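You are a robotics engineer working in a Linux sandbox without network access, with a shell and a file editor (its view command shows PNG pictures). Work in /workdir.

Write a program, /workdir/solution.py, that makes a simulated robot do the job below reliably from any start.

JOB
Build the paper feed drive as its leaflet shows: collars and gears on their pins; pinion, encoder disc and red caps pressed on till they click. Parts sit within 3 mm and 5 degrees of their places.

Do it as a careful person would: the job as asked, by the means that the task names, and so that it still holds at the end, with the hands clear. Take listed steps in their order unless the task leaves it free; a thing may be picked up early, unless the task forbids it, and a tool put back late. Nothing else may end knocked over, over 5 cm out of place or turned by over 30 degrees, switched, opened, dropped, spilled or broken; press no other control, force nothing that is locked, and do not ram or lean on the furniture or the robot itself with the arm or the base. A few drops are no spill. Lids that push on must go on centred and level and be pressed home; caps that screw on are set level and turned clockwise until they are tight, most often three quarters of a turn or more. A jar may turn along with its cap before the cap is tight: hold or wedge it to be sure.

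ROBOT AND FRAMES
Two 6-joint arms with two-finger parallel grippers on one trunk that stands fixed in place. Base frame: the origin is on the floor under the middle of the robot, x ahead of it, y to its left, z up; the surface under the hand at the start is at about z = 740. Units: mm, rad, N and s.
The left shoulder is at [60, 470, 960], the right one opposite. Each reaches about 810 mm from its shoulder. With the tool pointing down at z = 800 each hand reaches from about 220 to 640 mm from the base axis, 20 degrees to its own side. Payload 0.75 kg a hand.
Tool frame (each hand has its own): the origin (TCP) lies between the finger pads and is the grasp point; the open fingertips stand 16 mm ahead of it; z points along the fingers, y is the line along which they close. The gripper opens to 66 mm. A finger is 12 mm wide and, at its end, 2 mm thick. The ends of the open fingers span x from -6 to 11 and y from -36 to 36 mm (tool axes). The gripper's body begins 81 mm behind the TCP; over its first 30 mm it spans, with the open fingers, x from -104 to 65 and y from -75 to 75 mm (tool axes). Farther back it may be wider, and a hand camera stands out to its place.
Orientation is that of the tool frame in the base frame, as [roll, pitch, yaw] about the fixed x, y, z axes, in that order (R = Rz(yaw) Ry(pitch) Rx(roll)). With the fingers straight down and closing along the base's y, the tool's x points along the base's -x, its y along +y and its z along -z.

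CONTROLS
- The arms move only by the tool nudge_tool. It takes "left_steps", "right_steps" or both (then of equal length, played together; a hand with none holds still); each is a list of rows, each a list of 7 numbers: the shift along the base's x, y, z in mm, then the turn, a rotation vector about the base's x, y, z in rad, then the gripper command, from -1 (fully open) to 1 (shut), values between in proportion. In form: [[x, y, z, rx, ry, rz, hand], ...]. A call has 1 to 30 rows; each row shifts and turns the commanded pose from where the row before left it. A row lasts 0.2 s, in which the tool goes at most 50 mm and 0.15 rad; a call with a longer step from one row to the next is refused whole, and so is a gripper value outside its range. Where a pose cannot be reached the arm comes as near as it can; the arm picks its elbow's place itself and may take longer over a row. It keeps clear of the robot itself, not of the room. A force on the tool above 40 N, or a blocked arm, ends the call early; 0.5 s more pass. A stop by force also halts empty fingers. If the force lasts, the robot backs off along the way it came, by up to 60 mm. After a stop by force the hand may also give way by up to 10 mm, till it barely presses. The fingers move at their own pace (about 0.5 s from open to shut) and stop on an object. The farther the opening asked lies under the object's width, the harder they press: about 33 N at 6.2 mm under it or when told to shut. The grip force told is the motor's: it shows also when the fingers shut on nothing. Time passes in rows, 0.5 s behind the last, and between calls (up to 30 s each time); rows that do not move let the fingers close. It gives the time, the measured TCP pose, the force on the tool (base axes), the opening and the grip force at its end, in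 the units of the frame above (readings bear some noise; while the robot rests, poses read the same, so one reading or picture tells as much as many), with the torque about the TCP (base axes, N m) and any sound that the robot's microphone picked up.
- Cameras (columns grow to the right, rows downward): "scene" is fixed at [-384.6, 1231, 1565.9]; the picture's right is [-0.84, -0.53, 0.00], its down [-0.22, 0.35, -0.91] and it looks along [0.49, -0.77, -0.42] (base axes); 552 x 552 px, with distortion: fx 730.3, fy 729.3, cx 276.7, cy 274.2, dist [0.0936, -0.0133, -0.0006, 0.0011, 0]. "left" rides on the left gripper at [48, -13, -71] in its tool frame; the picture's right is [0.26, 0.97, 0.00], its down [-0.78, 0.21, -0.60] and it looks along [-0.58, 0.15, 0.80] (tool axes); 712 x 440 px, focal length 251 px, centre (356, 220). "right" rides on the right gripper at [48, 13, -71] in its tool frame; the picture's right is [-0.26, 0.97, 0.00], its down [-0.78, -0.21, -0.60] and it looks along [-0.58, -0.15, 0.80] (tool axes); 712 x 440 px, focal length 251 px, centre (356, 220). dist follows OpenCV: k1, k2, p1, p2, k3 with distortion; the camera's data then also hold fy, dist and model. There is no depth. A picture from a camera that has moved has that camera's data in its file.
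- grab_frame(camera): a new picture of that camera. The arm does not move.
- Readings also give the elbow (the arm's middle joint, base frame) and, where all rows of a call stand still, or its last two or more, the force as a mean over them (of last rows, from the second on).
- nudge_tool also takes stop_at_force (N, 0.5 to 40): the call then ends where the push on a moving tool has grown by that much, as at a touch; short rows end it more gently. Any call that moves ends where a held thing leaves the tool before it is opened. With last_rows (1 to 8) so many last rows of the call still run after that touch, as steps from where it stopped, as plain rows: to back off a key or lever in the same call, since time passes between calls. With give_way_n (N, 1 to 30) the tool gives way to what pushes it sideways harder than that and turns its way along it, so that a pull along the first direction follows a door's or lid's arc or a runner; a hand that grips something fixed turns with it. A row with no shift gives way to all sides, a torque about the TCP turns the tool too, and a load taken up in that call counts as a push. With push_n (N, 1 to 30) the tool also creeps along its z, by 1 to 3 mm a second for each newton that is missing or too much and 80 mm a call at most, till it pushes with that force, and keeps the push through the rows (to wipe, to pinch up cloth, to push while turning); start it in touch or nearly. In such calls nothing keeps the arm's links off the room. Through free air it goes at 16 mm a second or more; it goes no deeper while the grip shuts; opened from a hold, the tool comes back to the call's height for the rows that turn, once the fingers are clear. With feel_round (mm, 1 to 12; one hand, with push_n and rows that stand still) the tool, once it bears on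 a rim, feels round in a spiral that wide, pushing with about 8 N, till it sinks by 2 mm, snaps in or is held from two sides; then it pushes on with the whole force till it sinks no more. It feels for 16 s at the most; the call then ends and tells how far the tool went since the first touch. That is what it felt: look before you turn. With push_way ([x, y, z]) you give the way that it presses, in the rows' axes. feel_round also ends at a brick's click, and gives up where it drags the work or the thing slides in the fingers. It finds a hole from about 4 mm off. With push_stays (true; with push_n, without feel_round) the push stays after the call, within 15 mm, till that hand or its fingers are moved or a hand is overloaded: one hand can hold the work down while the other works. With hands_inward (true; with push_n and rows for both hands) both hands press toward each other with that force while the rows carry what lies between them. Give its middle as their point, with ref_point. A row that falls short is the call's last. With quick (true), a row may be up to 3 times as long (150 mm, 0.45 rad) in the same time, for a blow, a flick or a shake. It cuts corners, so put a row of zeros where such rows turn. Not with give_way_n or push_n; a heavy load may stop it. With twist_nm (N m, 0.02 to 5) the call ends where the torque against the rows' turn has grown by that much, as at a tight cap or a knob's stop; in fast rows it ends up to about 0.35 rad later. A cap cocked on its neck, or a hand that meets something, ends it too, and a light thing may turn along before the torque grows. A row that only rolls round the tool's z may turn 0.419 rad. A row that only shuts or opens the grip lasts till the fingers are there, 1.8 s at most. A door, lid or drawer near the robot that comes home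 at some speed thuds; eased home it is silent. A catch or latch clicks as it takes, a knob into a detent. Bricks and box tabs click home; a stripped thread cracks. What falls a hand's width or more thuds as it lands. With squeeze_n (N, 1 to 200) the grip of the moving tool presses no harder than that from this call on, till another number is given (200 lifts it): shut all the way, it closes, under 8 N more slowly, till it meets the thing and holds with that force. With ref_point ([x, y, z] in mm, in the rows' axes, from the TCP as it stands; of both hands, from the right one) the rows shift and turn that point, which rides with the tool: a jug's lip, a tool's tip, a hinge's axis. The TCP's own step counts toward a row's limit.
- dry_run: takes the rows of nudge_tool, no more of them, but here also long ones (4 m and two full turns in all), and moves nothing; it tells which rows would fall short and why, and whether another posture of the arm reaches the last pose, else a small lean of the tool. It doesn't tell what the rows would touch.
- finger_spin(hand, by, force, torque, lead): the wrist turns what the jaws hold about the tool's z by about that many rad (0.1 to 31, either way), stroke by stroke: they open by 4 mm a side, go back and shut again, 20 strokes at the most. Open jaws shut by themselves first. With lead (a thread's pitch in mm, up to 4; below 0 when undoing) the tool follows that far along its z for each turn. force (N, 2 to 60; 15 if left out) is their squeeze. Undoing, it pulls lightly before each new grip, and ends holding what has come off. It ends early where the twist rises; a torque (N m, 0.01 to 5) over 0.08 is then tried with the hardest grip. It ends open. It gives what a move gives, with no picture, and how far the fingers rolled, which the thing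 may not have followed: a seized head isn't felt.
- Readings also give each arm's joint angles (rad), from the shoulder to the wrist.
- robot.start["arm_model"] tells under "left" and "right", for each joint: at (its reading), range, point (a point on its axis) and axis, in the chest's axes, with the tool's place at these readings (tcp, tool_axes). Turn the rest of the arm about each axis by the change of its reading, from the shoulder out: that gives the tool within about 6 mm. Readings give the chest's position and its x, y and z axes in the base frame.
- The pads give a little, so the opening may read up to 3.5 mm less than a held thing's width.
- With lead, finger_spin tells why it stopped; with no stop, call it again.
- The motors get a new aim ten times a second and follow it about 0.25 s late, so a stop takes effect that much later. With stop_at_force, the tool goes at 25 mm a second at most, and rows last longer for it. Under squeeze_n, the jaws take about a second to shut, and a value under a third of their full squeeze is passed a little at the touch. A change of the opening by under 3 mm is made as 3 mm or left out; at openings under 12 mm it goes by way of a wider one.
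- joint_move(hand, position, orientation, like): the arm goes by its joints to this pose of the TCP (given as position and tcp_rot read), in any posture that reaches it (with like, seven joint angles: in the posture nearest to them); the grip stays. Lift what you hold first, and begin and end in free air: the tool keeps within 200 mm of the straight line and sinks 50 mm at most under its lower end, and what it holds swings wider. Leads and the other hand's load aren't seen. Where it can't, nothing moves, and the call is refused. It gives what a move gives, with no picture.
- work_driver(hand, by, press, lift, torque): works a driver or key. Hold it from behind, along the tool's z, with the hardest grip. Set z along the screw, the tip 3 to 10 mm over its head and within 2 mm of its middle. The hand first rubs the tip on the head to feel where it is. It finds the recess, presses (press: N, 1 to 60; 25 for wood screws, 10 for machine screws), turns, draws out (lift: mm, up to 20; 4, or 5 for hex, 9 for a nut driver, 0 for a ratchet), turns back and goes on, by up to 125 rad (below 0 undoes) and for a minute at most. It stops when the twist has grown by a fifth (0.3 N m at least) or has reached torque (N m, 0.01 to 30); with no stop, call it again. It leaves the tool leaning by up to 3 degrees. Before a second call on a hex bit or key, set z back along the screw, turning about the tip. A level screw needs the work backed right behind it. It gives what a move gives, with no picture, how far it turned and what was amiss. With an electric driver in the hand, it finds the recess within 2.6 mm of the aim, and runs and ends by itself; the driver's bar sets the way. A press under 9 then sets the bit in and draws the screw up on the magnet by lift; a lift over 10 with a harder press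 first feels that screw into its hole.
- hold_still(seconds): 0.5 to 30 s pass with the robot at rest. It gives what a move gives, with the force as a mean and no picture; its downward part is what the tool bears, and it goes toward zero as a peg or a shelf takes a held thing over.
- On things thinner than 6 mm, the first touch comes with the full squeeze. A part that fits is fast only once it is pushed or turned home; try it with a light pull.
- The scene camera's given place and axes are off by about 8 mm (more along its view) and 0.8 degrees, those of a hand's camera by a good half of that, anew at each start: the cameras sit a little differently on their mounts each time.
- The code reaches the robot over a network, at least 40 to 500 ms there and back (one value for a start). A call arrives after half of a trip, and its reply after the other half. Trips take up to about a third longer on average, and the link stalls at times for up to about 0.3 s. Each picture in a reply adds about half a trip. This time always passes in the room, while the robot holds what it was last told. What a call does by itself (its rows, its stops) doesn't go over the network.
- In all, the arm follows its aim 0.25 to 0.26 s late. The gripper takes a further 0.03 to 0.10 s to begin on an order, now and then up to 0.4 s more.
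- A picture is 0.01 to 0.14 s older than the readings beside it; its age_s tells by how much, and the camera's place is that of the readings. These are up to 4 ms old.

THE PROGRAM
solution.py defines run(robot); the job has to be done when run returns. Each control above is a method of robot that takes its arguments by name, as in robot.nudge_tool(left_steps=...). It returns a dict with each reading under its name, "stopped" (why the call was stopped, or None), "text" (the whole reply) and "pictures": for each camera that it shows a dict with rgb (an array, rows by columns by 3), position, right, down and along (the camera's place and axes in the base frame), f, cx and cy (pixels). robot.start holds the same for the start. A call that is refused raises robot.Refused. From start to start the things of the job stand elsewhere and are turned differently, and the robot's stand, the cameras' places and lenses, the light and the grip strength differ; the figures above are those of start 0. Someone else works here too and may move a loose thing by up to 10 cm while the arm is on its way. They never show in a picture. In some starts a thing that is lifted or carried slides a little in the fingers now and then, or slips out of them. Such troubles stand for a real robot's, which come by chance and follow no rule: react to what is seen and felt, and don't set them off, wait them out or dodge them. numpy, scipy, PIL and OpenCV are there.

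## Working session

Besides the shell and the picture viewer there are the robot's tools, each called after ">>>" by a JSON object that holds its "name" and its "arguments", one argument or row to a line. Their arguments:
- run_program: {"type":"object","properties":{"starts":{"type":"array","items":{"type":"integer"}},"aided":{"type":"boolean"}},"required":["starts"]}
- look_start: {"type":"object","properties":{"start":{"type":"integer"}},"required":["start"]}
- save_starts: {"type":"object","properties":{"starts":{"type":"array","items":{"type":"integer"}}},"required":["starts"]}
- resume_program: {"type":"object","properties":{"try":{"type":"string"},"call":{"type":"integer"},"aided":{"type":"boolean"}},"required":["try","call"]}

Start 0 reads:
time: 0.0
left_position: [341.5, 87.7, 989.5]
left_tcp_rot: [3.126, -0.009, 3.136]
left_force: [0.1, -0.2, -0.4]
left_moment: [-0.02, -0.01, -0.02]
left_grip_width: 66.1
left_grip_force: 0.0
left_joint angles: [0.937, 0.428, 0.0, 1.206, 0.0, 1.525, 0.93]
left_elbow: [165.9, 325.9, 1207.9]
right_position: [351.4, -294.7, 1081.3]
right_tcp_rot: [-3.135, -0.012, -3.138]
right_force: [-0.3, -0.1, -0.3]
right_moment: [-0.01, -0.04, -0.04]
right_grip_width: 66.1
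right_grip_force: 0.0
right_joint angles: [0.541, -0.052, 0.0, 1.564, 0.0, 1.648, 0.538]
right_elbow: [97.3, -447.9, 1263.0]
chest position: [0.0, -0.1, 959.9]
chest axes: [[1.0, 0.0, 0.0], [0.0, 1.0, 0.0], [0.0, 0.0, 1.0]]
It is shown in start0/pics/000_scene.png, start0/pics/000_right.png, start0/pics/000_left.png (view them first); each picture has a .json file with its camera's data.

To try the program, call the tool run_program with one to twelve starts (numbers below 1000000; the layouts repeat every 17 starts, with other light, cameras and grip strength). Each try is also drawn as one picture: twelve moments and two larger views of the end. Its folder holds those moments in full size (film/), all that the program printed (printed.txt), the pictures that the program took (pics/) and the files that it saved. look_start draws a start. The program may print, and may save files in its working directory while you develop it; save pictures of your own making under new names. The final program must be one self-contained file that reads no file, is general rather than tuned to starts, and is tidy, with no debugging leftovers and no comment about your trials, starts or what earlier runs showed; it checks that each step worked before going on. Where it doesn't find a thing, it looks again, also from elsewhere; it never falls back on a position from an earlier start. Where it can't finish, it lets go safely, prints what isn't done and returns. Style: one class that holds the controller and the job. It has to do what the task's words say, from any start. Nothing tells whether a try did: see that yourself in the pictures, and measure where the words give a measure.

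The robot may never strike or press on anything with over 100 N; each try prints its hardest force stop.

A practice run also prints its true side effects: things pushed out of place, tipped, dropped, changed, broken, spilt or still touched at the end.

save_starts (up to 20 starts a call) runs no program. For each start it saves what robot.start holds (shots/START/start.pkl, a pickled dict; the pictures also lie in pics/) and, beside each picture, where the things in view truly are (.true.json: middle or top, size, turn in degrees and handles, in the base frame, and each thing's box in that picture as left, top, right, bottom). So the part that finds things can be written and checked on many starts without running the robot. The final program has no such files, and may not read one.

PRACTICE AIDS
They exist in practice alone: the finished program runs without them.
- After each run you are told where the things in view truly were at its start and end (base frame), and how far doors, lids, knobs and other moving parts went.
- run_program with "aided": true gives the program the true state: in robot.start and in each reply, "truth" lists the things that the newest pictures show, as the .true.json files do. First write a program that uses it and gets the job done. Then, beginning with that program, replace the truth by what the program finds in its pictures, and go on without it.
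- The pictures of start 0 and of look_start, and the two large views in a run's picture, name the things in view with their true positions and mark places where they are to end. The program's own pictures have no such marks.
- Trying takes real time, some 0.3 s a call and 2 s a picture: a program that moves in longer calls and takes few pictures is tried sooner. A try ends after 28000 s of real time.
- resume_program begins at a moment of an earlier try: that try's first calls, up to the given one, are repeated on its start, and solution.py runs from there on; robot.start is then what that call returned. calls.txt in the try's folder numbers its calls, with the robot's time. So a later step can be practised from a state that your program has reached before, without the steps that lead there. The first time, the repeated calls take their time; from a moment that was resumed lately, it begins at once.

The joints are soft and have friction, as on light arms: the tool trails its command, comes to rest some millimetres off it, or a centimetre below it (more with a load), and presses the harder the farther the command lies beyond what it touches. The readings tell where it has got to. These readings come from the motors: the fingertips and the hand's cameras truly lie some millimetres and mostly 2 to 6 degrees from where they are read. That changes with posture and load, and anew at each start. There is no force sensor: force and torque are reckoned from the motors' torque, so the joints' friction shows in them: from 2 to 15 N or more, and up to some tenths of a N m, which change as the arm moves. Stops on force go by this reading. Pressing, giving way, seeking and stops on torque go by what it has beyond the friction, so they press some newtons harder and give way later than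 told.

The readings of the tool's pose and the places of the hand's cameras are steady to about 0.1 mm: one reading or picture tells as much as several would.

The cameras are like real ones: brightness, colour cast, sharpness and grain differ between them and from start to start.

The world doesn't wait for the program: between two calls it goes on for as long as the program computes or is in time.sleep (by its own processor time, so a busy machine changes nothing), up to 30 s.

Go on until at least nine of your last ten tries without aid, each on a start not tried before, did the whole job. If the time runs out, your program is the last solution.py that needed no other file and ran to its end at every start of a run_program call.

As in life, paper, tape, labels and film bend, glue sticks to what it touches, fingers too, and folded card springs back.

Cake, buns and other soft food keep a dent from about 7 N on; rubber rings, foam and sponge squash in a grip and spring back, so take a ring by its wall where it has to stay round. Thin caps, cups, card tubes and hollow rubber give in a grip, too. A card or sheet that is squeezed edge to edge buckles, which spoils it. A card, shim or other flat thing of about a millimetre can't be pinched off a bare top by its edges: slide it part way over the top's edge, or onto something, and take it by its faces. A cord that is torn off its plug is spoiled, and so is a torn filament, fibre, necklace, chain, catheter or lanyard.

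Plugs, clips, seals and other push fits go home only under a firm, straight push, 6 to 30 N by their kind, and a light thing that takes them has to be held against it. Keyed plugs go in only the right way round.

```bash
cd /workdir; ls -laR . | head -50; cat start0/pics/*.json; nproc; python3 -c "import cv2, scipy, numpy; print(cv2.__version__, scipy.__version__, numpy.__version__)"
```

```text
.:
total 16
drwxr-xr-x  4 agent agent 4096 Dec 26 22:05 .
drwxr-xr-x 22 root  root  4096 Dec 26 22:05 ..
drwxr-xr-x  2 agent agent 4096 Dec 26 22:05 pics
drwxr-xr-x  3 agent agent 4096 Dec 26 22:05 start0

./pics:
total 8
drwxr-xr-x 2 agent agent 4096 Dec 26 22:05 .
drwxr-xr-x 4 agent agent 4096 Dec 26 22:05 ..

./start0:
total 12
drwxr-xr-x 3 agent agent 4096 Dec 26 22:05 .
drwxr-xr-x 4 agent agent 4096 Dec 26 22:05 ..
drwxr-xr-x 2 agent agent 4096 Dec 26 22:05 pics

./start0/pics:
total 1228
drwxr-xr-x 2 agent agent   4096 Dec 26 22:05 .
drwxr-xr-x 3 agent agent   4096 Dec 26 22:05 ..
-rw-r--r-- 1 agent agent    193 Jan  1  1970 000_left.json
-rw-r--r-- 1 agent agent 421419 Jan  1  1970 000_left.png
-rw-r--r-- 1 agent agent    198 Jan  1  1970 000_right.json
-rw-r--r-- 1 agent agent 432483 Jan  1  1970 000_right.png
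-rw-r--r-- 1 agent agent    275 Jan  1  1970 000_scene.json
-rw-r--r-- 1 agent agent 380123 Jan  1  1970 000_scene.png
{"position": [295.2, 74.7, 1061.5], "right": [-0.2503, 0.968, 0.0162], "down": [0.7823, 0.1924, 0.5924], "along": [0.5704, 0.161, -0.8054], "f": 250.8, "cx": 356.0, "cy": 220.0, "age_s": 0.033}{"position": [303.1, -281.2, 1153.0], "right": [0.2544, 0.9671, -0.0109], "down": [0.7836, -0.1994, 0.5884], "along": [0.5668, -0.1582, -0.8085], "f": 250.8, "cx": 356.0, "cy": 220.0, "age_s": 0.02}{"position": [-384.6, 1231.0, 1565.9], "right": [-0.845, -0.5347, 0.0], "down": [-0.2229, 0.3522, -0.909], "along": [0.486, -0.7681, -0.4168], "f": 730.3, "cx": 276.7, "cy": 274.2, "fy": 729.3, "dist": [0.0936, -0.0133, -0.0006, 0.0011, 0], "model": "radial", "age_s": 0.092}2
4.12.0 1.16.1 2.3.5
```

View /workdir/start0/pics/000_scene.png

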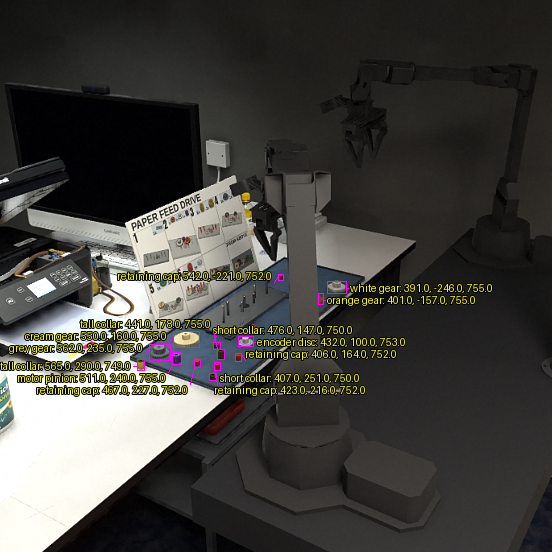

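View /workdir/start0/pics/000_right.png

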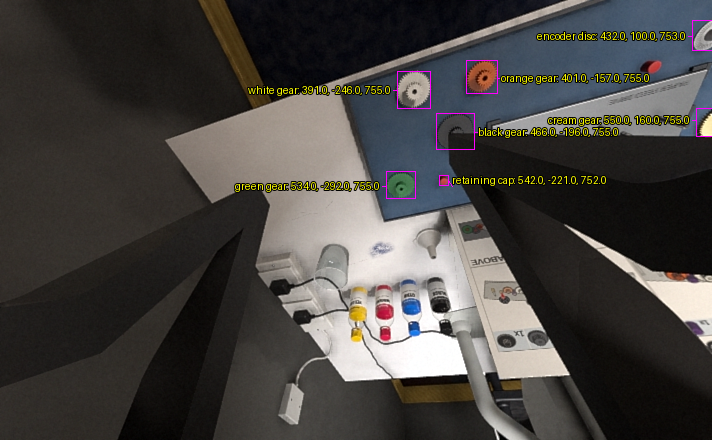

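View /workdir/start0/pics/000_left.png

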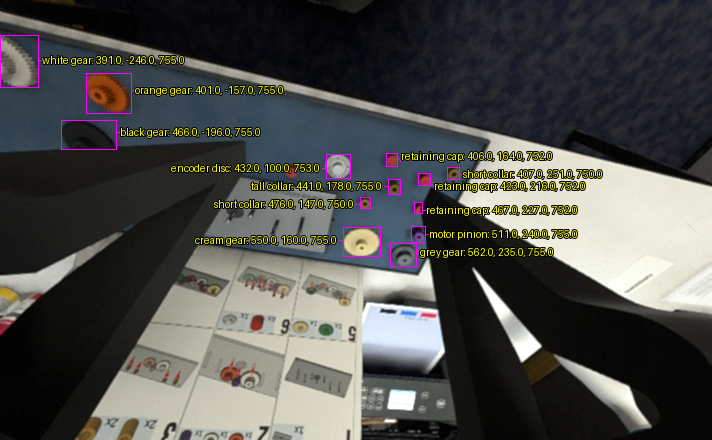

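>>> {"name": "save_starts", "arguments": {
  "starts": [0,1,2,3,4,5,6,7,8,9,10,11,12,13,14,15,16]
}}

```text
shots/0: start.pkl, pics/000_scene.true.json, pics/000_right.true.json, pics/000_left.true.json
shots/1: start.pkl, pics/000_scene.true.json, pics/000_right.true.json, pics/000_left.true.json
shots/2: start.pkl, pics/000_scene.true.json, pics/000_right.true.json, pics/000_left.true.json
shots/3: start.pkl, pics/000_scene.true.json, pics/000_right.true.json, pics/000_left.true.json
shots/4: start.pkl, pics/000_scene.true.json, pics/000_right.true.json, pics/000_left.true.json
shots/5: start.pkl, pics/000_scene.true.json, pics/000_right.true.json, pics/000_left.true.json
shots/6: start.pkl, pics/000_scene.true.json, pics/000_right.true.json, pics/000_left.true.json
shots/7: start.pkl, pics/000_scene.true.json, pics/000_right.true.json, pics/000_left.true.json
shots/8: start.pkl, pics/000_scene.true.json, pics/000_right.true.json, pics/000_left.true.json
shots/9: start.pkl, pics/000_scene.true.json, pics/000_right.true.json, pics/000_left.true.json
shots/10: start.pkl, pics/000_scene.true.json, pics/000_right.true.json, pics/000_left.true.json
shots/11: start.pkl, pics/000_scene.true.json, pics/000_right.true.json, pics/000_left.true.json
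shots/12: start.pkl, pics/000_scene.true.json, pics/000_right.true.json, pics/000_left.true.json
shots/13: start.pkl, pics/000_scene.true.json, pics/000_right.true.json, pics/000_left.true.json
shots/14: start.pkl, pics/000_scene.true.json, pics/000_right.true.json, pics/000_left.true.json
shots/15: start.pkl, pics/000_scene.true.json, pics/000_right.true.json, pics/000_left.true.json
shots/16: start.pkl, pics/000_scene.true.json, pics/000_right.true.json, pics/000_left.true.json
```

>>> {"name": "look_start", "arguments": {
  "start": 1
}}

```text
time: 0.0
left_position: [335.5, 109.5, 1009.9]
left_tcp_rot: [3.129, -0.009, 3.138]
left_force: [0.3, -0.8, 0.1]
left_moment: [0.03, -0.01, 0.02]
left_grip_width: 66.0
left_grip_force: 0.1
left_joint angles: [0.918, 0.344, 0.0, 1.271, 0.0, 1.543, 0.915]
left_elbow: [155.0, 345.0, 1222.1]
right_position: [264.7, -115.7, 1068.2]
right_tcp_rot: [-3.128, -0.007, -3.138]
right_force: [-0.2, -0.3, -1.0]
right_moment: [0.02, -0.08, -0.02]
right_grip_width: 66.0
right_grip_force: 0.0
right_joint angles: [1.047, 0.183, 0.0, 1.307, 0.0, 1.667, 1.044]
right_elbow: [117.0, -371.9, 1244.0]
chest position: [0.0, -0.1, 960.0]
chest axes: [[1.0, 0.0, 0.0], [0.0, 1.0, 0.0], [0.0, 0.0, 1.0]]
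pictures: runs/002_start1/pics/000_scene.png, runs/002_start1/pics/000_right.png, runs/002_start1/pics/000_left.png
```

```bash
cd /workdir; cat shots/0/pics/000_scene.true.json; echo; cat shots/0/pics/000_left.true.json; echo;  cat shots/0/pics/000_right.true.json; python3 -c "
import pickle
d=pickle.load(open('shots/0/start.pkl','rb'))
for k,v in d.items():
    if k=='pictures':
        for c,p in v.items(): print(c,{a:(b if a!='rgb' else b.shape) for a,b in p.items()})
    else: print(k,repr(v))
"
```

```text
{"time_s": 0.0, "things": [{"name": "white gear", "centre": [391.0, -246.0, 755.0], "size": [43.0, 43.0, 18.0], "yaw": 90.0, "tilt": 0, "foot_top_z": [746.0, 764.0], "box": [327, 281, 346, 293]}, {"name": "black gear", "centre": [466.0, -196.0, 755.0], "size": [51.0, 51.0, 18.0], "yaw": 8.0, "tilt": 0, "foot_top_z": [746.0, 764.0]}, {"name": "short collar", "centre": [476.0, 147.0, 750.0], "size": [14.0, 13.0, 9.0], "yaw": 32.0, "tilt": 0, "foot_top_z": [746.0, 755.0], "box": [213, 342, 220, 349]}, {"name": "cream gear", "centre": [550.0, 160.0, 755.0], "size": [55.0, 55.0, 18.0], "yaw": -90.0, "tilt": 0, "foot_top_z": [746.0, 764.0], "box": [173, 331, 199, 347]}, {"name": "tall collar", "centre": [565.0, 290.0, 749.0], "size": [14.0, 13.0, 18.0], "yaw": -122.0, "tilt": 0, "foot_top_z": [740.0, 758.0], "box": [137, 359, 144, 370]}, {"name": "orange gear", "centre": [401.0, -157.0, 755.0], "size": [35.0, 35.0, 18.0], "yaw": -95.0, "tilt": 0, "foot_top_z": [746.0, 764.0], "box": [318, 293, 323, 304]}, {"name": "grey gear", "centre": [562.0, 235.0, 755.0], "size": [39.0, 39.0, 18.0], "yaw": -90.0, "tilt": 0, "foot_top_z": [746.0, 764.0], "box": [149, 344, 170, 360]}, {"name": "short collar", "centre": [407.0, 251.0, 750.0], "size": [14.0, 13.0, 9.0], "yaw": -25.0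, "tilt": 0, "foot_top_z": [746.0, 755.0], "box": [209, 373, 216, 380]}, {"name": "green gear", "centre": [534.0, -292.0, 755.0], "size": [47.0, 47.0, 18.0], "yaw": -18.0, "tilt": 0, "foot_top_z": [746.0, 764.0]}, {"name": "tall collar", "centre": [441.0, 178.0, 755.0], "size": [14.0, 13.0, 18.0], "yaw": -19.0, "tilt": 0, "foot_top_z": [746.0, 764.0], "box": [217, 349, 224, 359]}, {"name": "motor pinion", "centre": [511.0, 240.0, 755.0], "size": [15.0, 15.0, 18.0], "yaw": 9.0, "tilt": 0, "foot_top_z": [746.0, 764.0], "box": [172, 352, 181, 364]}, {"name": "encoder disc", "centre": [432.0, 100.0, 753.0], "size": [32.0, 30.0, 14.0], "yaw": -83.0, "tilt": 0, "foot_top_z": [746.0, 760.0], "box": [238, 336, 253, 346]}, {"name": "retaining cap", "centre": [542.0, -221.0, 752.0], "size": [13.0, 13.0, 12.0], "yaw": 164.0, "tilt": 0, "foot_top_z": [746.0, 758.0], "box": [278, 274, 283, 280]}, {"name": "retaining cap", "centre": [423.0, 216.0, 752.0], "size": [13.0, 13.0, 12.0], "yaw": -16.0, "tilt": 0, "foot_top_z": [746.0, 758.0], "box": [214, 362, 220, 370]}, {"name": "retaining cap", "centre": [467.0, 227.0, 752.0], "size": [13.0, 13.0, 12.0], "yaw": -155.0, "tilt": 0, "foot_top_z": [746.0, 758.0], "box": [194, 359, 200, 367]}, {"name": "retaining cap", "centre": [406.0, 164.0, 752.0], "size": [13.0, 13.0, 12.0], "yaw": 38.0, "tilt": 0, "foot_top_z": [746.0, 758.0], "box": [235, 353, 241, 361]}]}
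{"time_s": 0.0, "things": [{"name": "white gear", "centre": [391.0, -246.0, 755.0], "size": [43.0, 43.0, 18.0], "yaw": 90.0, "tilt": 0, "foot_top_z": [746.0, 764.0], "box": [0, 35, 38, 87]}, {"name": "black gear", "centre": [466.0, -196.0, 755.0], "size": [51.0, 51.0, 18.0], "yaw": 8.0, "tilt": 0, "foot_top_z": [746.0, 764.0], "box": [61, 120, 116, 149]}, {"name": "short collar", "centre": [476.0, 147.0, 750.0], "size": [14.0, 13.0, 9.0], "yaw": 32.0, "tilt": 0, "foot_top_z": [746.0, 755.0], "box": [360, 197, 370, 208]}, {"name": "cream gear", "centre": [550.0, 160.0, 755.0], "size": [55.0, 55.0, 18.0], "yaw": -90.0, "tilt": 0, "foot_top_z": [746.0, 764.0], "box": [343, 227, 380, 256]}, {"name": "tall collar", "centre": [565.0, 290.0, 749.0], "size": [14.0, 13.0, 18.0], "yaw": -122.0, "tilt": 0, "foot_top_z": [740.0, 758.0]}, {"name": "orange gear", "centre": [401.0, -157.0, 755.0], "size": [35.0, 35.0, 18.0], "yaw": -95.0, "tilt": 0, "foot_top_z": [746.0, 764.0], "box": [86, 73, 131, 113]}, {"name": "grey gear", "centre": [562.0, 235.0, 755.0], "size": [39.0, 39.0, 18.0], "yaw": -90.0, "tilt": 0, "foot_top_z": [746.0, 764.0], "box": [390, 243, 416, 266]}, {"name": "short collar", "centre": [407.0, 251.0, 750.0], "size": [14.0, 13.0, 9.0], "yaw": -25.0, "tilt": 0, "foot_top_z": [746.0, 755.0], "box": [447, 167, 459, 179]}, {"name": "green gear", "centre": [534.0, -292.0, 755.0], "size": [47.0, 47.0, 18.0], "yaw": -18.0, "tilt": 0, "foot_top_z": [746.0, 764.0]}, {"name": "tall collar", "centre": [441.0, 178.0, 755.0], "size": [14.0, 13.0, 18.0], "yaw": -19.0, "tilt": 0, "foot_top_z": [746.0, 764.0], "box": [388, 179, 400, 194]}, {"name": "motor pinion", "centre": [511.0, 240.0, 755.0], "size": [15.0, 15.0, 18.0], "yaw": 9.0, "tilt": 0, "foot_top_z": [746.0, 764.0], "box":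 [411, 226, 425, 242]}, {"name": "encoder disc", "centre": [432.0, 100.0, 753.0], "size": [32.0, 30.0, 14.0], "yaw": -83.0, "tilt": 0, "foot_top_z": [746.0, 760.0], "box": [326, 154, 350, 178]}, {"name": "retaining cap", "centre": [542.0, -221.0, 752.0], "size": [13.0, 13.0, 12.0], "yaw": 164.0, "tilt": 0, "foot_top_z": [746.0, 758.0]}, {"name": "retaining cap", "centre": [423.0, 216.0, 752.0], "size": [13.0, 13.0, 12.0], "yaw": -16.0, "tilt": 0, "foot_top_z": [746.0, 758.0], "box": [418, 173, 430, 185]}, {"name": "retaining cap", "centre": [467.0, 227.0, 752.0], "size": [13.0, 13.0, 12.0], "yaw": -155.0, "tilt": 0, "foot_top_z": [746.0, 758.0], "box": [414, 202, 422, 213]}, {"name": "retaining cap", "centre": [406.0, 164.0, 752.0], "size": [13.0, 13.0, 12.0], "yaw": 38.0, "tilt": 0, "foot_top_z": [746.0, 758.0], "box": [386, 153, 397, 166]}]}
{"time_s": 0.0, "things": [{"name": "white gear", "centre": [391.0, -246.0, 755.0], "size": [43.0, 43.0, 18.0], "yaw": 90.0, "tilt": 0, "foot_top_z": [746.0, 764.0], "box": [397, 71, 430, 108]}, {"name": "black gear", "centre": [466.0, -196.0, 755.0], "size": [51.0, 51.0, 18.0], "yaw": 8.0, "tilt": 0, "foot_top_z": [746.0, 764.0], "box": [436, 113, 474, 149]}, {"name": "short collar", "centre": [476.0, 147.0, 750.0], "size": [14.0, 13.0, 9.0], "yaw": 32.0, "tilt": 0, "foot_top_z": [746.0, 755.0]}, {"name": "cream gear", "centre": [550.0, 160.0, 755.0], "size": [55.0, 55.0, 18.0], "yaw": -90.0, "tilt": 0, "foot_top_z": [746.0, 764.0], "box": [696, 108, 712, 136]}, {"name": "tall collar", "centre": [565.0, 290.0, 749.0], "size": [14.0, 13.0, 18.0], "yaw": -122.0, "tilt": 0, "foot_top_z": [740.0, 758.0]}, {"name": "orange gear", "centre": [401.0, -157.0, 755.0], "size": [35.0, 35.0, 18.0], "yaw": -95.0, "tilt": 0, "foot_top_z": [746.0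, 764.0], "box": [466, 60, 497, 93]}, {"name": "grey gear", "centre": [562.0, 235.0, 755.0], "size": [39.0, 39.0, 18.0], "yaw": -90.0, "tilt": 0, "foot_top_z": [746.0, 764.0]}, {"name": "short collar", "centre": [407.0, 251.0, 750.0], "size": [14.0, 13.0, 9.0], "yaw": -25.0, "tilt": 0, "foot_top_z": [746.0, 755.0]}, {"name": "green gear", "centre": [534.0, -292.0, 755.0], "size": [47.0, 47.0, 18.0], "yaw": -18.0, "tilt": 0, "foot_top_z": [746.0, 764.0], "box": [386, 171, 415, 198]}, {"name": "tall collar", "centre": [441.0, 178.0, 755.0], "size": [14.0, 13.0, 18.0], "yaw": -19.0, "tilt": 0, "foot_top_z": [746.0, 764.0]}, {"name": "motor pinion", "centre": [511.0, 240.0, 755.0], "size": [15.0, 15.0, 18.0], "yaw": 9.0, "tilt": 0, "foot_top_z": [746.0, 764.0]}, {"name": "encoder disc", "centre": [432.0, 100.0, 753.0], "size": [32.0, 30.0, 14.0], "yaw": -83.0, "tilt": 0, "foot_top_z": [746.0, 760.0], "box": [692, 20, 712, 50]}, {"name": "retaining cap", "centre": [542.0, -221.0, 752.0], "size": [13.0, 13.0, 12.0], "yaw": 164.0, "tilt": 0, "foot_top_z": [746.0, 758.0], "box": [439, 175, 448, 185]}, {"name": "retaining cap", "centre": [423.0, 216.0, 752.0], "size": [13.0, 13.0, 12.0], "yaw": -16.0, "tilt": 0, "foot_top_z": [746.0, 758.0]}, {"name": "retaining cap", "centre": [467.0, 227.0, 752.0], "size": [13.0, 13.0, 12.0], "yaw": -155.0, "tilt": 0, "foot_top_z": [746.0, 758.0]}, {"name": "retaining cap", "centre": [406.0, 164.0, 752.0], "size": [13.0, 13.0, 12.0], "yaw": 38.0, "tilt": 0, "foot_top_z": [746.0, 758.0]}]}stopped None
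text 'time: 0.0\nleft_position: [341.5, 87.7, 989.5]\nleft_tcp_rot: [3.126, -0.009, 3.136]\nleft_force: [0.1, -0.2, -0.4]\nleft_moment: [-0.02, -0.01, -0.02]\nleft_grip_width: 66.1\nleft_grip_force: 0.0\nleft_joint angles: [0.937, 0.428, 0.0, 1.206, 0.0, 1.525, 0.93]\nleft_elbow: [165.9, 325.9, 1207.9]\nright_position: [351.4, -294.7, 1081.3]\nright_tcp_rot: [-3.135, -0.012, -3.138]\nright_force: [-0.3, -0.1, -0.3]\nright_moment: [-0.01, -0.04, -0.04]\nright_grip_width: 66.1\nright_grip_force: 0.0\nright_joint angles: [0.541, -0.052, 0.0, 1.564, 0.0, 1.648, 0.538]\nright_elbow: [97.3, -447.9, 1263.0]\nchest position: [0.0, -0.1, 959.9]\nchest axes: [[1.0, 0.0, 0.0], [0.0, 1.0, 0.0], [0.0, 0.0, 1.0]]'
time 0.0
left_position [341.5, 87.7, 989.5]
left_tcp_rot [3.126, -0.009, 3.136]
left_force [0.1, -0.2, -0.4]
left_moment [-0.02, -0.01, -0.02]
left_grip_width 66.1
left_grip_force 0.0
left_joint angles [0.937, 0.428, 0.0, 1.206, 0.0, 1.525, 0.93]
left_elbow [165.9, 325.9, 1207.9]
right_position [351.4, -294.7, 1081.3]
right_tcp_rot [-3.135, -0.012, -3.138]
right_force [-0.3, -0.1, -0.3]
right_moment [-0.01, -0.04, -0.04]
right_grip_width 66.1
right_grip_force 0.0
right_joint angles [0.541, -0.052, 0.0, 1.564, 0.0, 1.648, 0.538]
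right_elbow [97.3, -447.9, 1263.0]
chest position [0.0, -0.1, 959.9]
chest axes [[1.0, 0.0, 0.0], [0.0, 1.0, 0.0], [0.0, 0.0, 1.0]]
scene {'position': array([-384.6, 1231. , 1565.9]), 'right': array([-0.845 , -0.5347,  0.    ]), 'down': array([-0.2229,  0.3522, -0.909 ]), 'along': array([ 0.486 , -0.7681, -0.4168]), 'f': 730.3, 'cx': 276.7, 'cy': 274.2, 'fy': 729.3, 'dist': array([ 0.0936, -0.0133, -0.0006,  0.0011,  0.    ]), 'model': 'radial', 'age_s': 0.092, 'rgb': (552, 552, 3)}
right {'position': array([ 303.1, -281.2, 1153. ]), 'right': array([ 0.2544,  0.9671, -0.0109]), 'down': array([ 0.7836, -0.1994,  0.5884]), 'along': array([ 0.5668, -0.1582, -0.8085]), 'f': 250.8, 'cx': 356.0, 'cy': 220.0, 'age_s': 0.02, 'rgb': (440, 712, 3)}
left {'position': array([ 295.2,   74.7, 1061.5]), 'right': array([-0.2503,  0.968 ,  0.0162]), 'down': array([0.7823, 0.1924, 0.5924]), 'along': array([ 0.5704,  0.161 , -0.8054]), 'f': 250.8, 'cx': 356.0, 'cy': 220.0, 'age_s': 0.033, 'rgb': (440, 712, 3)}
arm_model {'left': {'at': [0.93672, 0.42848, 0.0, 1.20567, -0.0007, 1.52559, 0.93096], 'range': [[-3.05433, 3.05433], [-1.81514, 1.22173], [0.0, 0.0], [0.03491, 3.10669], [-3.05433, 3.05433], [-1.8326, 2.19911], [-3.05433, 3.05433]], 'point': [[60.0, 470.0, -48.0], [60.0, 470.0, 0.0], [60.0, 470.0, 0.0], [165.9, 325.9, 248.1], [284.2, 165.1, 235.5], [343.3, 84.7, 229.2], [342.2, 86.3, 124.4]], 'axis': [[0.0, 0.0, -1.0], [0.8056, 0.5924, 0.0], [0.0, 0.0, 0.0], [0.8056, 0.5924, 0.0], [-0.5912, 0.804, 0.0633], [0.8056, 0.5924, 0.0006], [0.0102, -0.015, 0.9998]], 'slides': [False, False, False, False, False, False, False], 'tcp': [341.3, 87.7, 29.5], 'tool_axes': [[-0.9999, 0.0049, 0.0095], [0.0051, 0.9999, 0.0149], [-0.0094, 0.015, -0.9998]]}, 'right': {'at': [0.54192, -0.05288, 0.0, 1.56312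, 0.00035, 1.64689, 0.53826], 'range': [[-3.05433, 3.05433], [-1.81514, 1.22173], [0.0, 0.0], [0.03491, 3.10669], [-3.05433, 3.05433], [-1.8326, 2.19911], [-3.05433, 3.05433]], 'point': [[60.0, -470.0, -48.1], [60.0, -470.0, 0.0], [60.0, -470.0, 0.0], [97.3, -447.5, 302.7], [268.4, -344.5, 314.8], [353.9, -293.1, 320.9], [352.5, -293.9, 216.2]], 'axis': [[0.0, 0.0, 1.0], [-0.5158, 0.8567, 0.0], [0.0, 0.0, 0.0], [-0.5158, 0.8567, 0.0], [0.8552, 0.5148, 0.0606], [-0.5158, 0.8567, 0.0004], [-0.0135, -0.0077, -0.9999]], 'slides': [False, False, False, False, False, False, False], 'tcp': [351.3, -294.6, 121.2], 'tool_axes': [[-0.9999, -0.0028, 0.0128], [-0.0029, 1.0, -0.0077], [-0.0127, -0.0077, -0.9999]]}}
```

View /workdir/runs/002_start1/pics/000_scene.png

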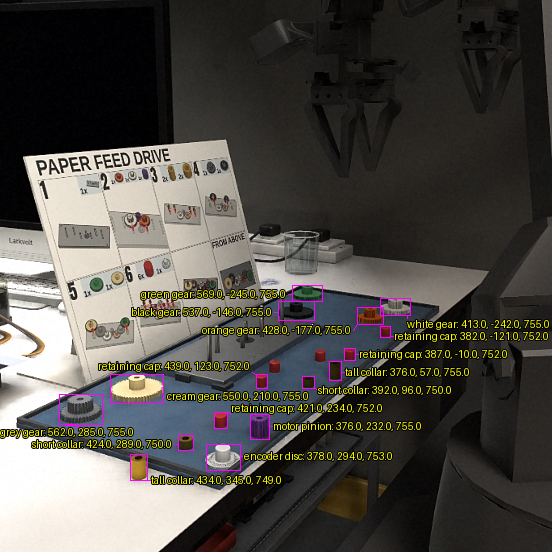

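View /workdir/runs/002_start1/pics/000_left.png

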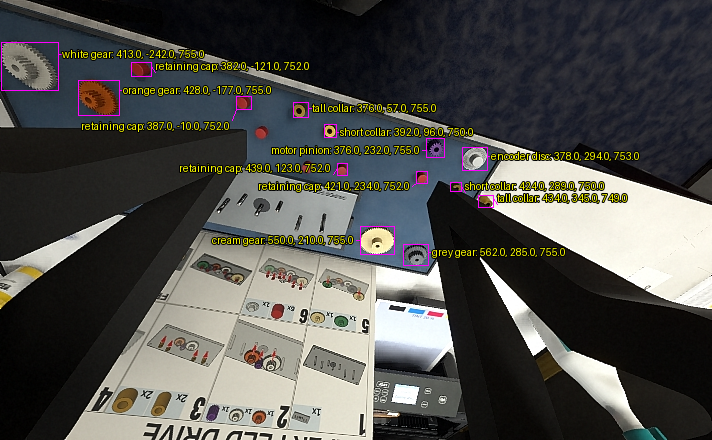

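View /workdir/runs/002_start1/pics/000_right.png

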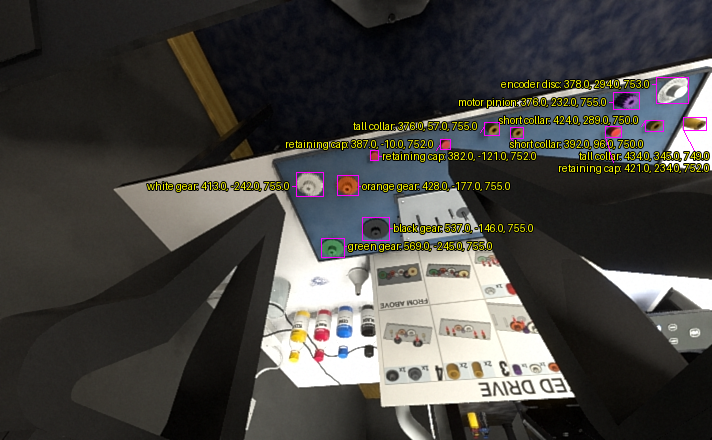

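```bash
cd /workdir; mkdir -p tmp; cat > tmp/mont.py <<'E'
import pickle, numpy as np, cv2
for cam,cols in (('scene',3),('left',2),('right',2)):
    ims=[]
    for s in range(17):
        d=pickle.load(open(f'shots/{s}/start.pkl','rb'))
        im=d['pictures'][cam]['rgb'][:,:,::-1].copy()
        cv2.putText(im,str(s),(5,25),0,1,(0,255,255),2)
        ims.append(im)
    ims.append(ims[0]*0)
    for k in range(3):
        sub=ims[k*6:k*6+6]
        rows=[np.hstack(sub[i:i+cols]) for i in range(0,6,cols)]
        cv2.imwrite(f'tmp/{cam}_{k}.png',np.vstack(rows))
E
python3 tmp/mont.py
python3 - <<'E'
import json,pickle
for s in range(17):
    T={}
    for c in ('scene','left','right'):
        for t in json.load(open(f'/workdir/shots/{s}/pics/000_{c}.true.json'))['things']:
            T[(t['name'],tuple(t['centre']))]=t
    d=pickle.load(open(f'/workdir/shots/{s}/start.pkl','rb'))
    print(s,len(T),d['left_position'],d['right_position'],d['pictures']['scene']['position'],d['pictures']['scene']['f'],d['pictures']['left']['f'],d['pictures']['right']['f'])
    print('   ','; '.join(f"{k[0]} {k[1][0]:.0f},{k[1][1]:.0f},{k[1][2]:.0f}"+(f" tilt{v['tilt']}" if v['tilt'] else '') for k,v in sorted(T.items())))
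E
```

```text
0 16 [341.5, 87.7, 989.5] [351.4, -294.7, 1081.3] [-384.6 1231.  1565.9] 730.3 250.8 250.8
    black gear 466,-196,755; cream gear 550,160,755; encoder disc 432,100,753; green gear 534,-292,755; grey gear 562,235,755; motor pinion 511,240,755; orange gear 401,-157,755; retaining cap 406,164,752; retaining cap 423,216,752; retaining cap 467,227,752; retaining cap 542,-221,752; short collar 407,251,750; short collar 476,147,750; tall collar 441,178,755; tall collar 565,290,749; white gear 391,-246,755
1 16 [335.5, 109.5, 1009.9] [264.7, -115.7, 1068.2] [  19.2  817.2 1076.4] 730.3 250.8 250.8
    black gear 537,-146,755; cream gear 550,210,755; encoder disc 378,294,753; green gear 569,-245,755; grey gear 562,285,755; motor pinion 376,232,755; orange gear 428,-177,755; retaining cap 382,-121,752; retaining cap 387,-10,752; retaining cap 421,234,752; retaining cap 439,123,752; short collar 392,96,750; short collar 424,289,750; tall collar 376,57,755; tall collar 434,345,749; white gear 413,-242,755
2 16 [338.3, 98.8, 1020.1] [379.6, -232.2, 1040.6] [  96.2  757.8 1090.3] 640.6 250.8 250.8
    black gear 461,-186,755; cream gear 591,209,755; encoder disc 430,254,753; green gear 607,-238,755; grey gear 542,291,755; motor pinion 420,14,755; orange gear 468,-265,755; retaining cap 423,98,752; retaining cap 430,-28,752; retaining cap 487,41,752; retaining cap 497,135,752; short collar 454,49,750; short collar 493,86,750; tall collar 438,140,755; tall collar 492,231,755; white gear 555,-173,755
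3 16 [361.1, 209.2, 1025.8] [318.9, -151.5, 1051.9] [ 158.7  841.2 1164.3] 658.2 250.8 250.8
    black gear 520,-110,755; cream gear 600,260,755; encoder disc 435,130,753; green gear 591,-185,755; grey gear 467,241,755; motor pinion 641,322,755; orange gear 435,-123,755; retaining cap 421,279,752; retaining cap 429,44,752; retaining cap 478,-227,752; retaining cap 530,312,752; short collar 499,295,750; short collar 504,361,750; tall collar 428,357,755; tall collar 440,315,755; white gear 607,-105,755
4 16 [344.7, 694.4, 1038.9] [324.1, -139.9, 1041.5] [  40.4 -649.5 1292.8] 707.5 250.8 250.8
    black gear 520,-210,755; cream gear 600,160,755; encoder disc 460,107,753; green gear 607,-288,755; grey gear 601,249,755; motor pinion 469,41,755; orange gear 515,-284,755; retaining cap 421,-209,752; retaining cap 444,-54,752; retaining cap 445,236,752; retaining cap 543,190,752; short collar 426,66,750; short collar 506,196,750; tall collar 551,250,755; tall collar 581,209,755; white gear 481,-139,755
5 16 [327.1, 132.2, 1049.0] [396.2, -200.5, 981.3] [ 147.7  747.  1233.4] 651.0 250.8 250.8
    black gear 420,-210,755; cream gear 500,160,755; encoder disc 361,117,753; green gear 339,-259,755; grey gear 512,235,755; motor pinion 377,258,755; orange gear 475,-289,755; retaining cap 328,51,752; retaining cap 346,220,752; retaining cap 382,185,752; retaining cap 439,287,746; short collar 329,187,750; short collar 501,294,744; tall collar 324,-35,755; tall collar 460,228,755; white gear 489,-219,755
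6 16 [334.3, 113.1, 1043.9] [274.2, -90.2, 1053.3] [ -45.6  732.8 1271.6] 564.5 250.8 250.8
    black gear 360,-227,755; cream gear 500,210,755; encoder disc 402,200,753; green gear 507,-238,755; grey gear 472,288,755; motor pinion 392,111,755; orange gear 350,-137,755; retaining cap 320,270,752; retaining cap 334,11,752; retaining cap 390,28,752; retaining cap 413,-125,752; short collar 393,156,750; short collar 570,339,744; tall collar 319,175,755; tall collar 357,270,755; white gear 507,-155,755
7 16 [361.4, 209.2, 1020.9] [337.2, -101.6, 1026.1] [ -25.6  825.2 1232.3] 593.3 250.8 250.8
    black gear 370,-110,755; cream gear 450,260,755; encoder disc 305,210,753; green gear 433,-207,755; grey gear 462,335,755; motor pinion 285,274,755; orange gear 325,-199,755; retaining cap 273,-167,752; retaining cap 275,51,752; retaining cap 279,364,752; retaining cap 370,-170,752; short collar 334,260,750; short collar 342,154,750; tall collar 358,393,749; tall collar 480,393,749; white gear 441,-112,755
8 16 [337.0, 103.5, 986.0] [359.9, -211.7, 1035.7] [ 129.2  798.9 1102.3] 586.7 250.8 250.8
    black gear 479,-205,755; cream gear 550,210,755; encoder disc 433,163,753; green gear 557,-238,755; grey gear 562,285,755; motor pinion 385,99,755; orange gear 427,15,755; retaining cap 372,234,752; retaining cap 379,292,752; retaining cap 391,-244,752; retaining cap 621,257,746; short collar 372,150,750; short collar 508,311,750; tall collar 431,64,755; tall collar 454,265,755; white gear 557,-155,755
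9 16 [323.8, 141.0, 990.5] [268.6, -105.4, 1073.3] [ 143.3  809.8 1200.7] 652.7 250.8 250.8
    black gear 520,-110,755; cream gear 600,260,755; encoder disc 466,191,753; green gear 607,-188,755; grey gear 549,342,755; motor pinion 454,73,755; orange gear 512,-188,755; retaining cap 459,-29,752; retaining cap 467,-70,752; retaining cap 488,-24,752; retaining cap 498,304,752; short collar 442,387,744; short collar 668,343,744; tall collar 430,286,755; tall collar 469,240,755; white gear 607,-105,755
10 16 [314.8, 161.3, 1057.4] [325.4, -135.4, 998.7] [ 117.3  761.3 1176.7] 635.3 250.8 250.8
    black gear 384,-160,755; cream gear 389,214,755; encoder disc 383,25,753; green gear 529,-238,755; grey gear 512,285,755; motor pinion 389,-87,755; orange gear 365,-262,755; retaining cap 332,-33,752; retaining cap 366,147,752; retaining cap 413,277,752; retaining cap 432,-247,752; short collar 324,313,750; short collar 336,54,750; tall collar 322,151,755; tall collar 569,299,749; white gear 507,-155,755
11 16 [324.5, 139.5, 989.4] [358.9, -212.9, 1020.0] [ -12.5  697.1 1269.1] 573.9 250.8 250.8
    black gear 528,-233,755; cream gear 600,160,755; encoder disc 530,198,753; green gear 436,-300,755; grey gear 612,235,755; motor pinion 478,199,755; orange gear 619,-316,755; retaining cap 420,-39,752; retaining cap 493,-15,752; retaining cap 498,-120,752; retaining cap 602,-263,752; short collar 435,221,750; short collar 504,154,750; tall collar 468,344,749; tall collar 571,231,755; white gear 435,-151,755
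12 16 [376.9, 179.4, 996.7] [330.8, -121.5, 1001.6] [  89.   798.3 1248.7] 639.9 250.8 250.8
    black gear 514,-127,755; cream gear 600,260,755; encoder disc 443,236,753; green gear 624,-200,755; grey gear 612,335,755; motor pinion 467,119,755; orange gear 458,-17,755; retaining cap 420,98,752; retaining cap 464,32,752; retaining cap 496,34,752; retaining cap 600,395,746; short collar 419,315,750; short collar 482,361,750; tall collar 478,313,755; tall collar 502,391,749; white gear 607,-105,755
13 16 [340.0, 243.2, 1082.7] [332.6, -115.8, 994.8] [  -4.7  770.8 1211.1] 578.6 250.8 250.8
    black gear 370,-160,755; cream gear 450,210,755; encoder disc 300,220,753; green gear 457,-238,755; grey gear 462,285,755; motor pinion 372,190,755; orange gear 289,-176,755; retaining cap 279,337,746; retaining cap 291,175,752; retaining cap 327,150,752; retaining cap 336,-253,752; short collar 289,303,750; short collar 411,308,750; tall collar 346,64,755; tall collar 517,257,749; white gear 313,-77,755
14 16 [311.8, 166.3, 1054.3] [332.8, -115.9, 1033.9] [ 123.   880.1 1055.5] 548.9 250.8 250.8
    black gear 603,-113,755; cream gear 525,310,755; encoder disc 431,255,753; green gear 442,-172,755; grey gear 612,335,755; motor pinion 646,397,747 tilt90; orange gear 538,-157,755; retaining cap 430,15,752; retaining cap 434,-33,752; retaining cap 444,336,752; retaining cap 475,209,752; short collar 476,255,750; short collar 478,104,750; tall collar 429,132,755; tall collar 551,256,755; white gear 609,-200,755
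15 16 [359.5, 213.1, 1027.5] [338.6, -97.1, 1019.7] [-159.9  494.  1444.4] 671.9 250.8 250.8
    black gear 313,-223,755; cream gear 450,210,755; encoder disc 294,276,753; green gear 471,-261,755; grey gear 462,285,755; motor pinion 285,115,755; orange gear 377,-245,755; retaining cap 277,-4,752; retaining cap 297,-61,752; retaining cap 353,187,752; retaining cap 417,305,752; short collar 278,84,750; short collar 384,253,750; tall collar 338,28,755; tall collar 348,318,755; white gear 442,-147,755
16 16 [350.1, 227.8, 1025.4] [341.2, -87.8, 1000.8] [ -31.7  894.4 1153.5] 657.9 250.8 250.8
    black gear 305,-158,755; cream gear 450,310,755; encoder disc 327,284,753; green gear 397,-92,755; grey gear 446,403,755; motor pinion 277,162,755; orange gear 308,-39,755; retaining cap 269,204,752; retaining cap 270,310,752; retaining cap 288,56,752; retaining cap 314,-91,752; short collar 280,252,750; short collar 353,382,750; tall collar 283,394,755; tall collar 361,442,749; white gear 463,-149,755
```

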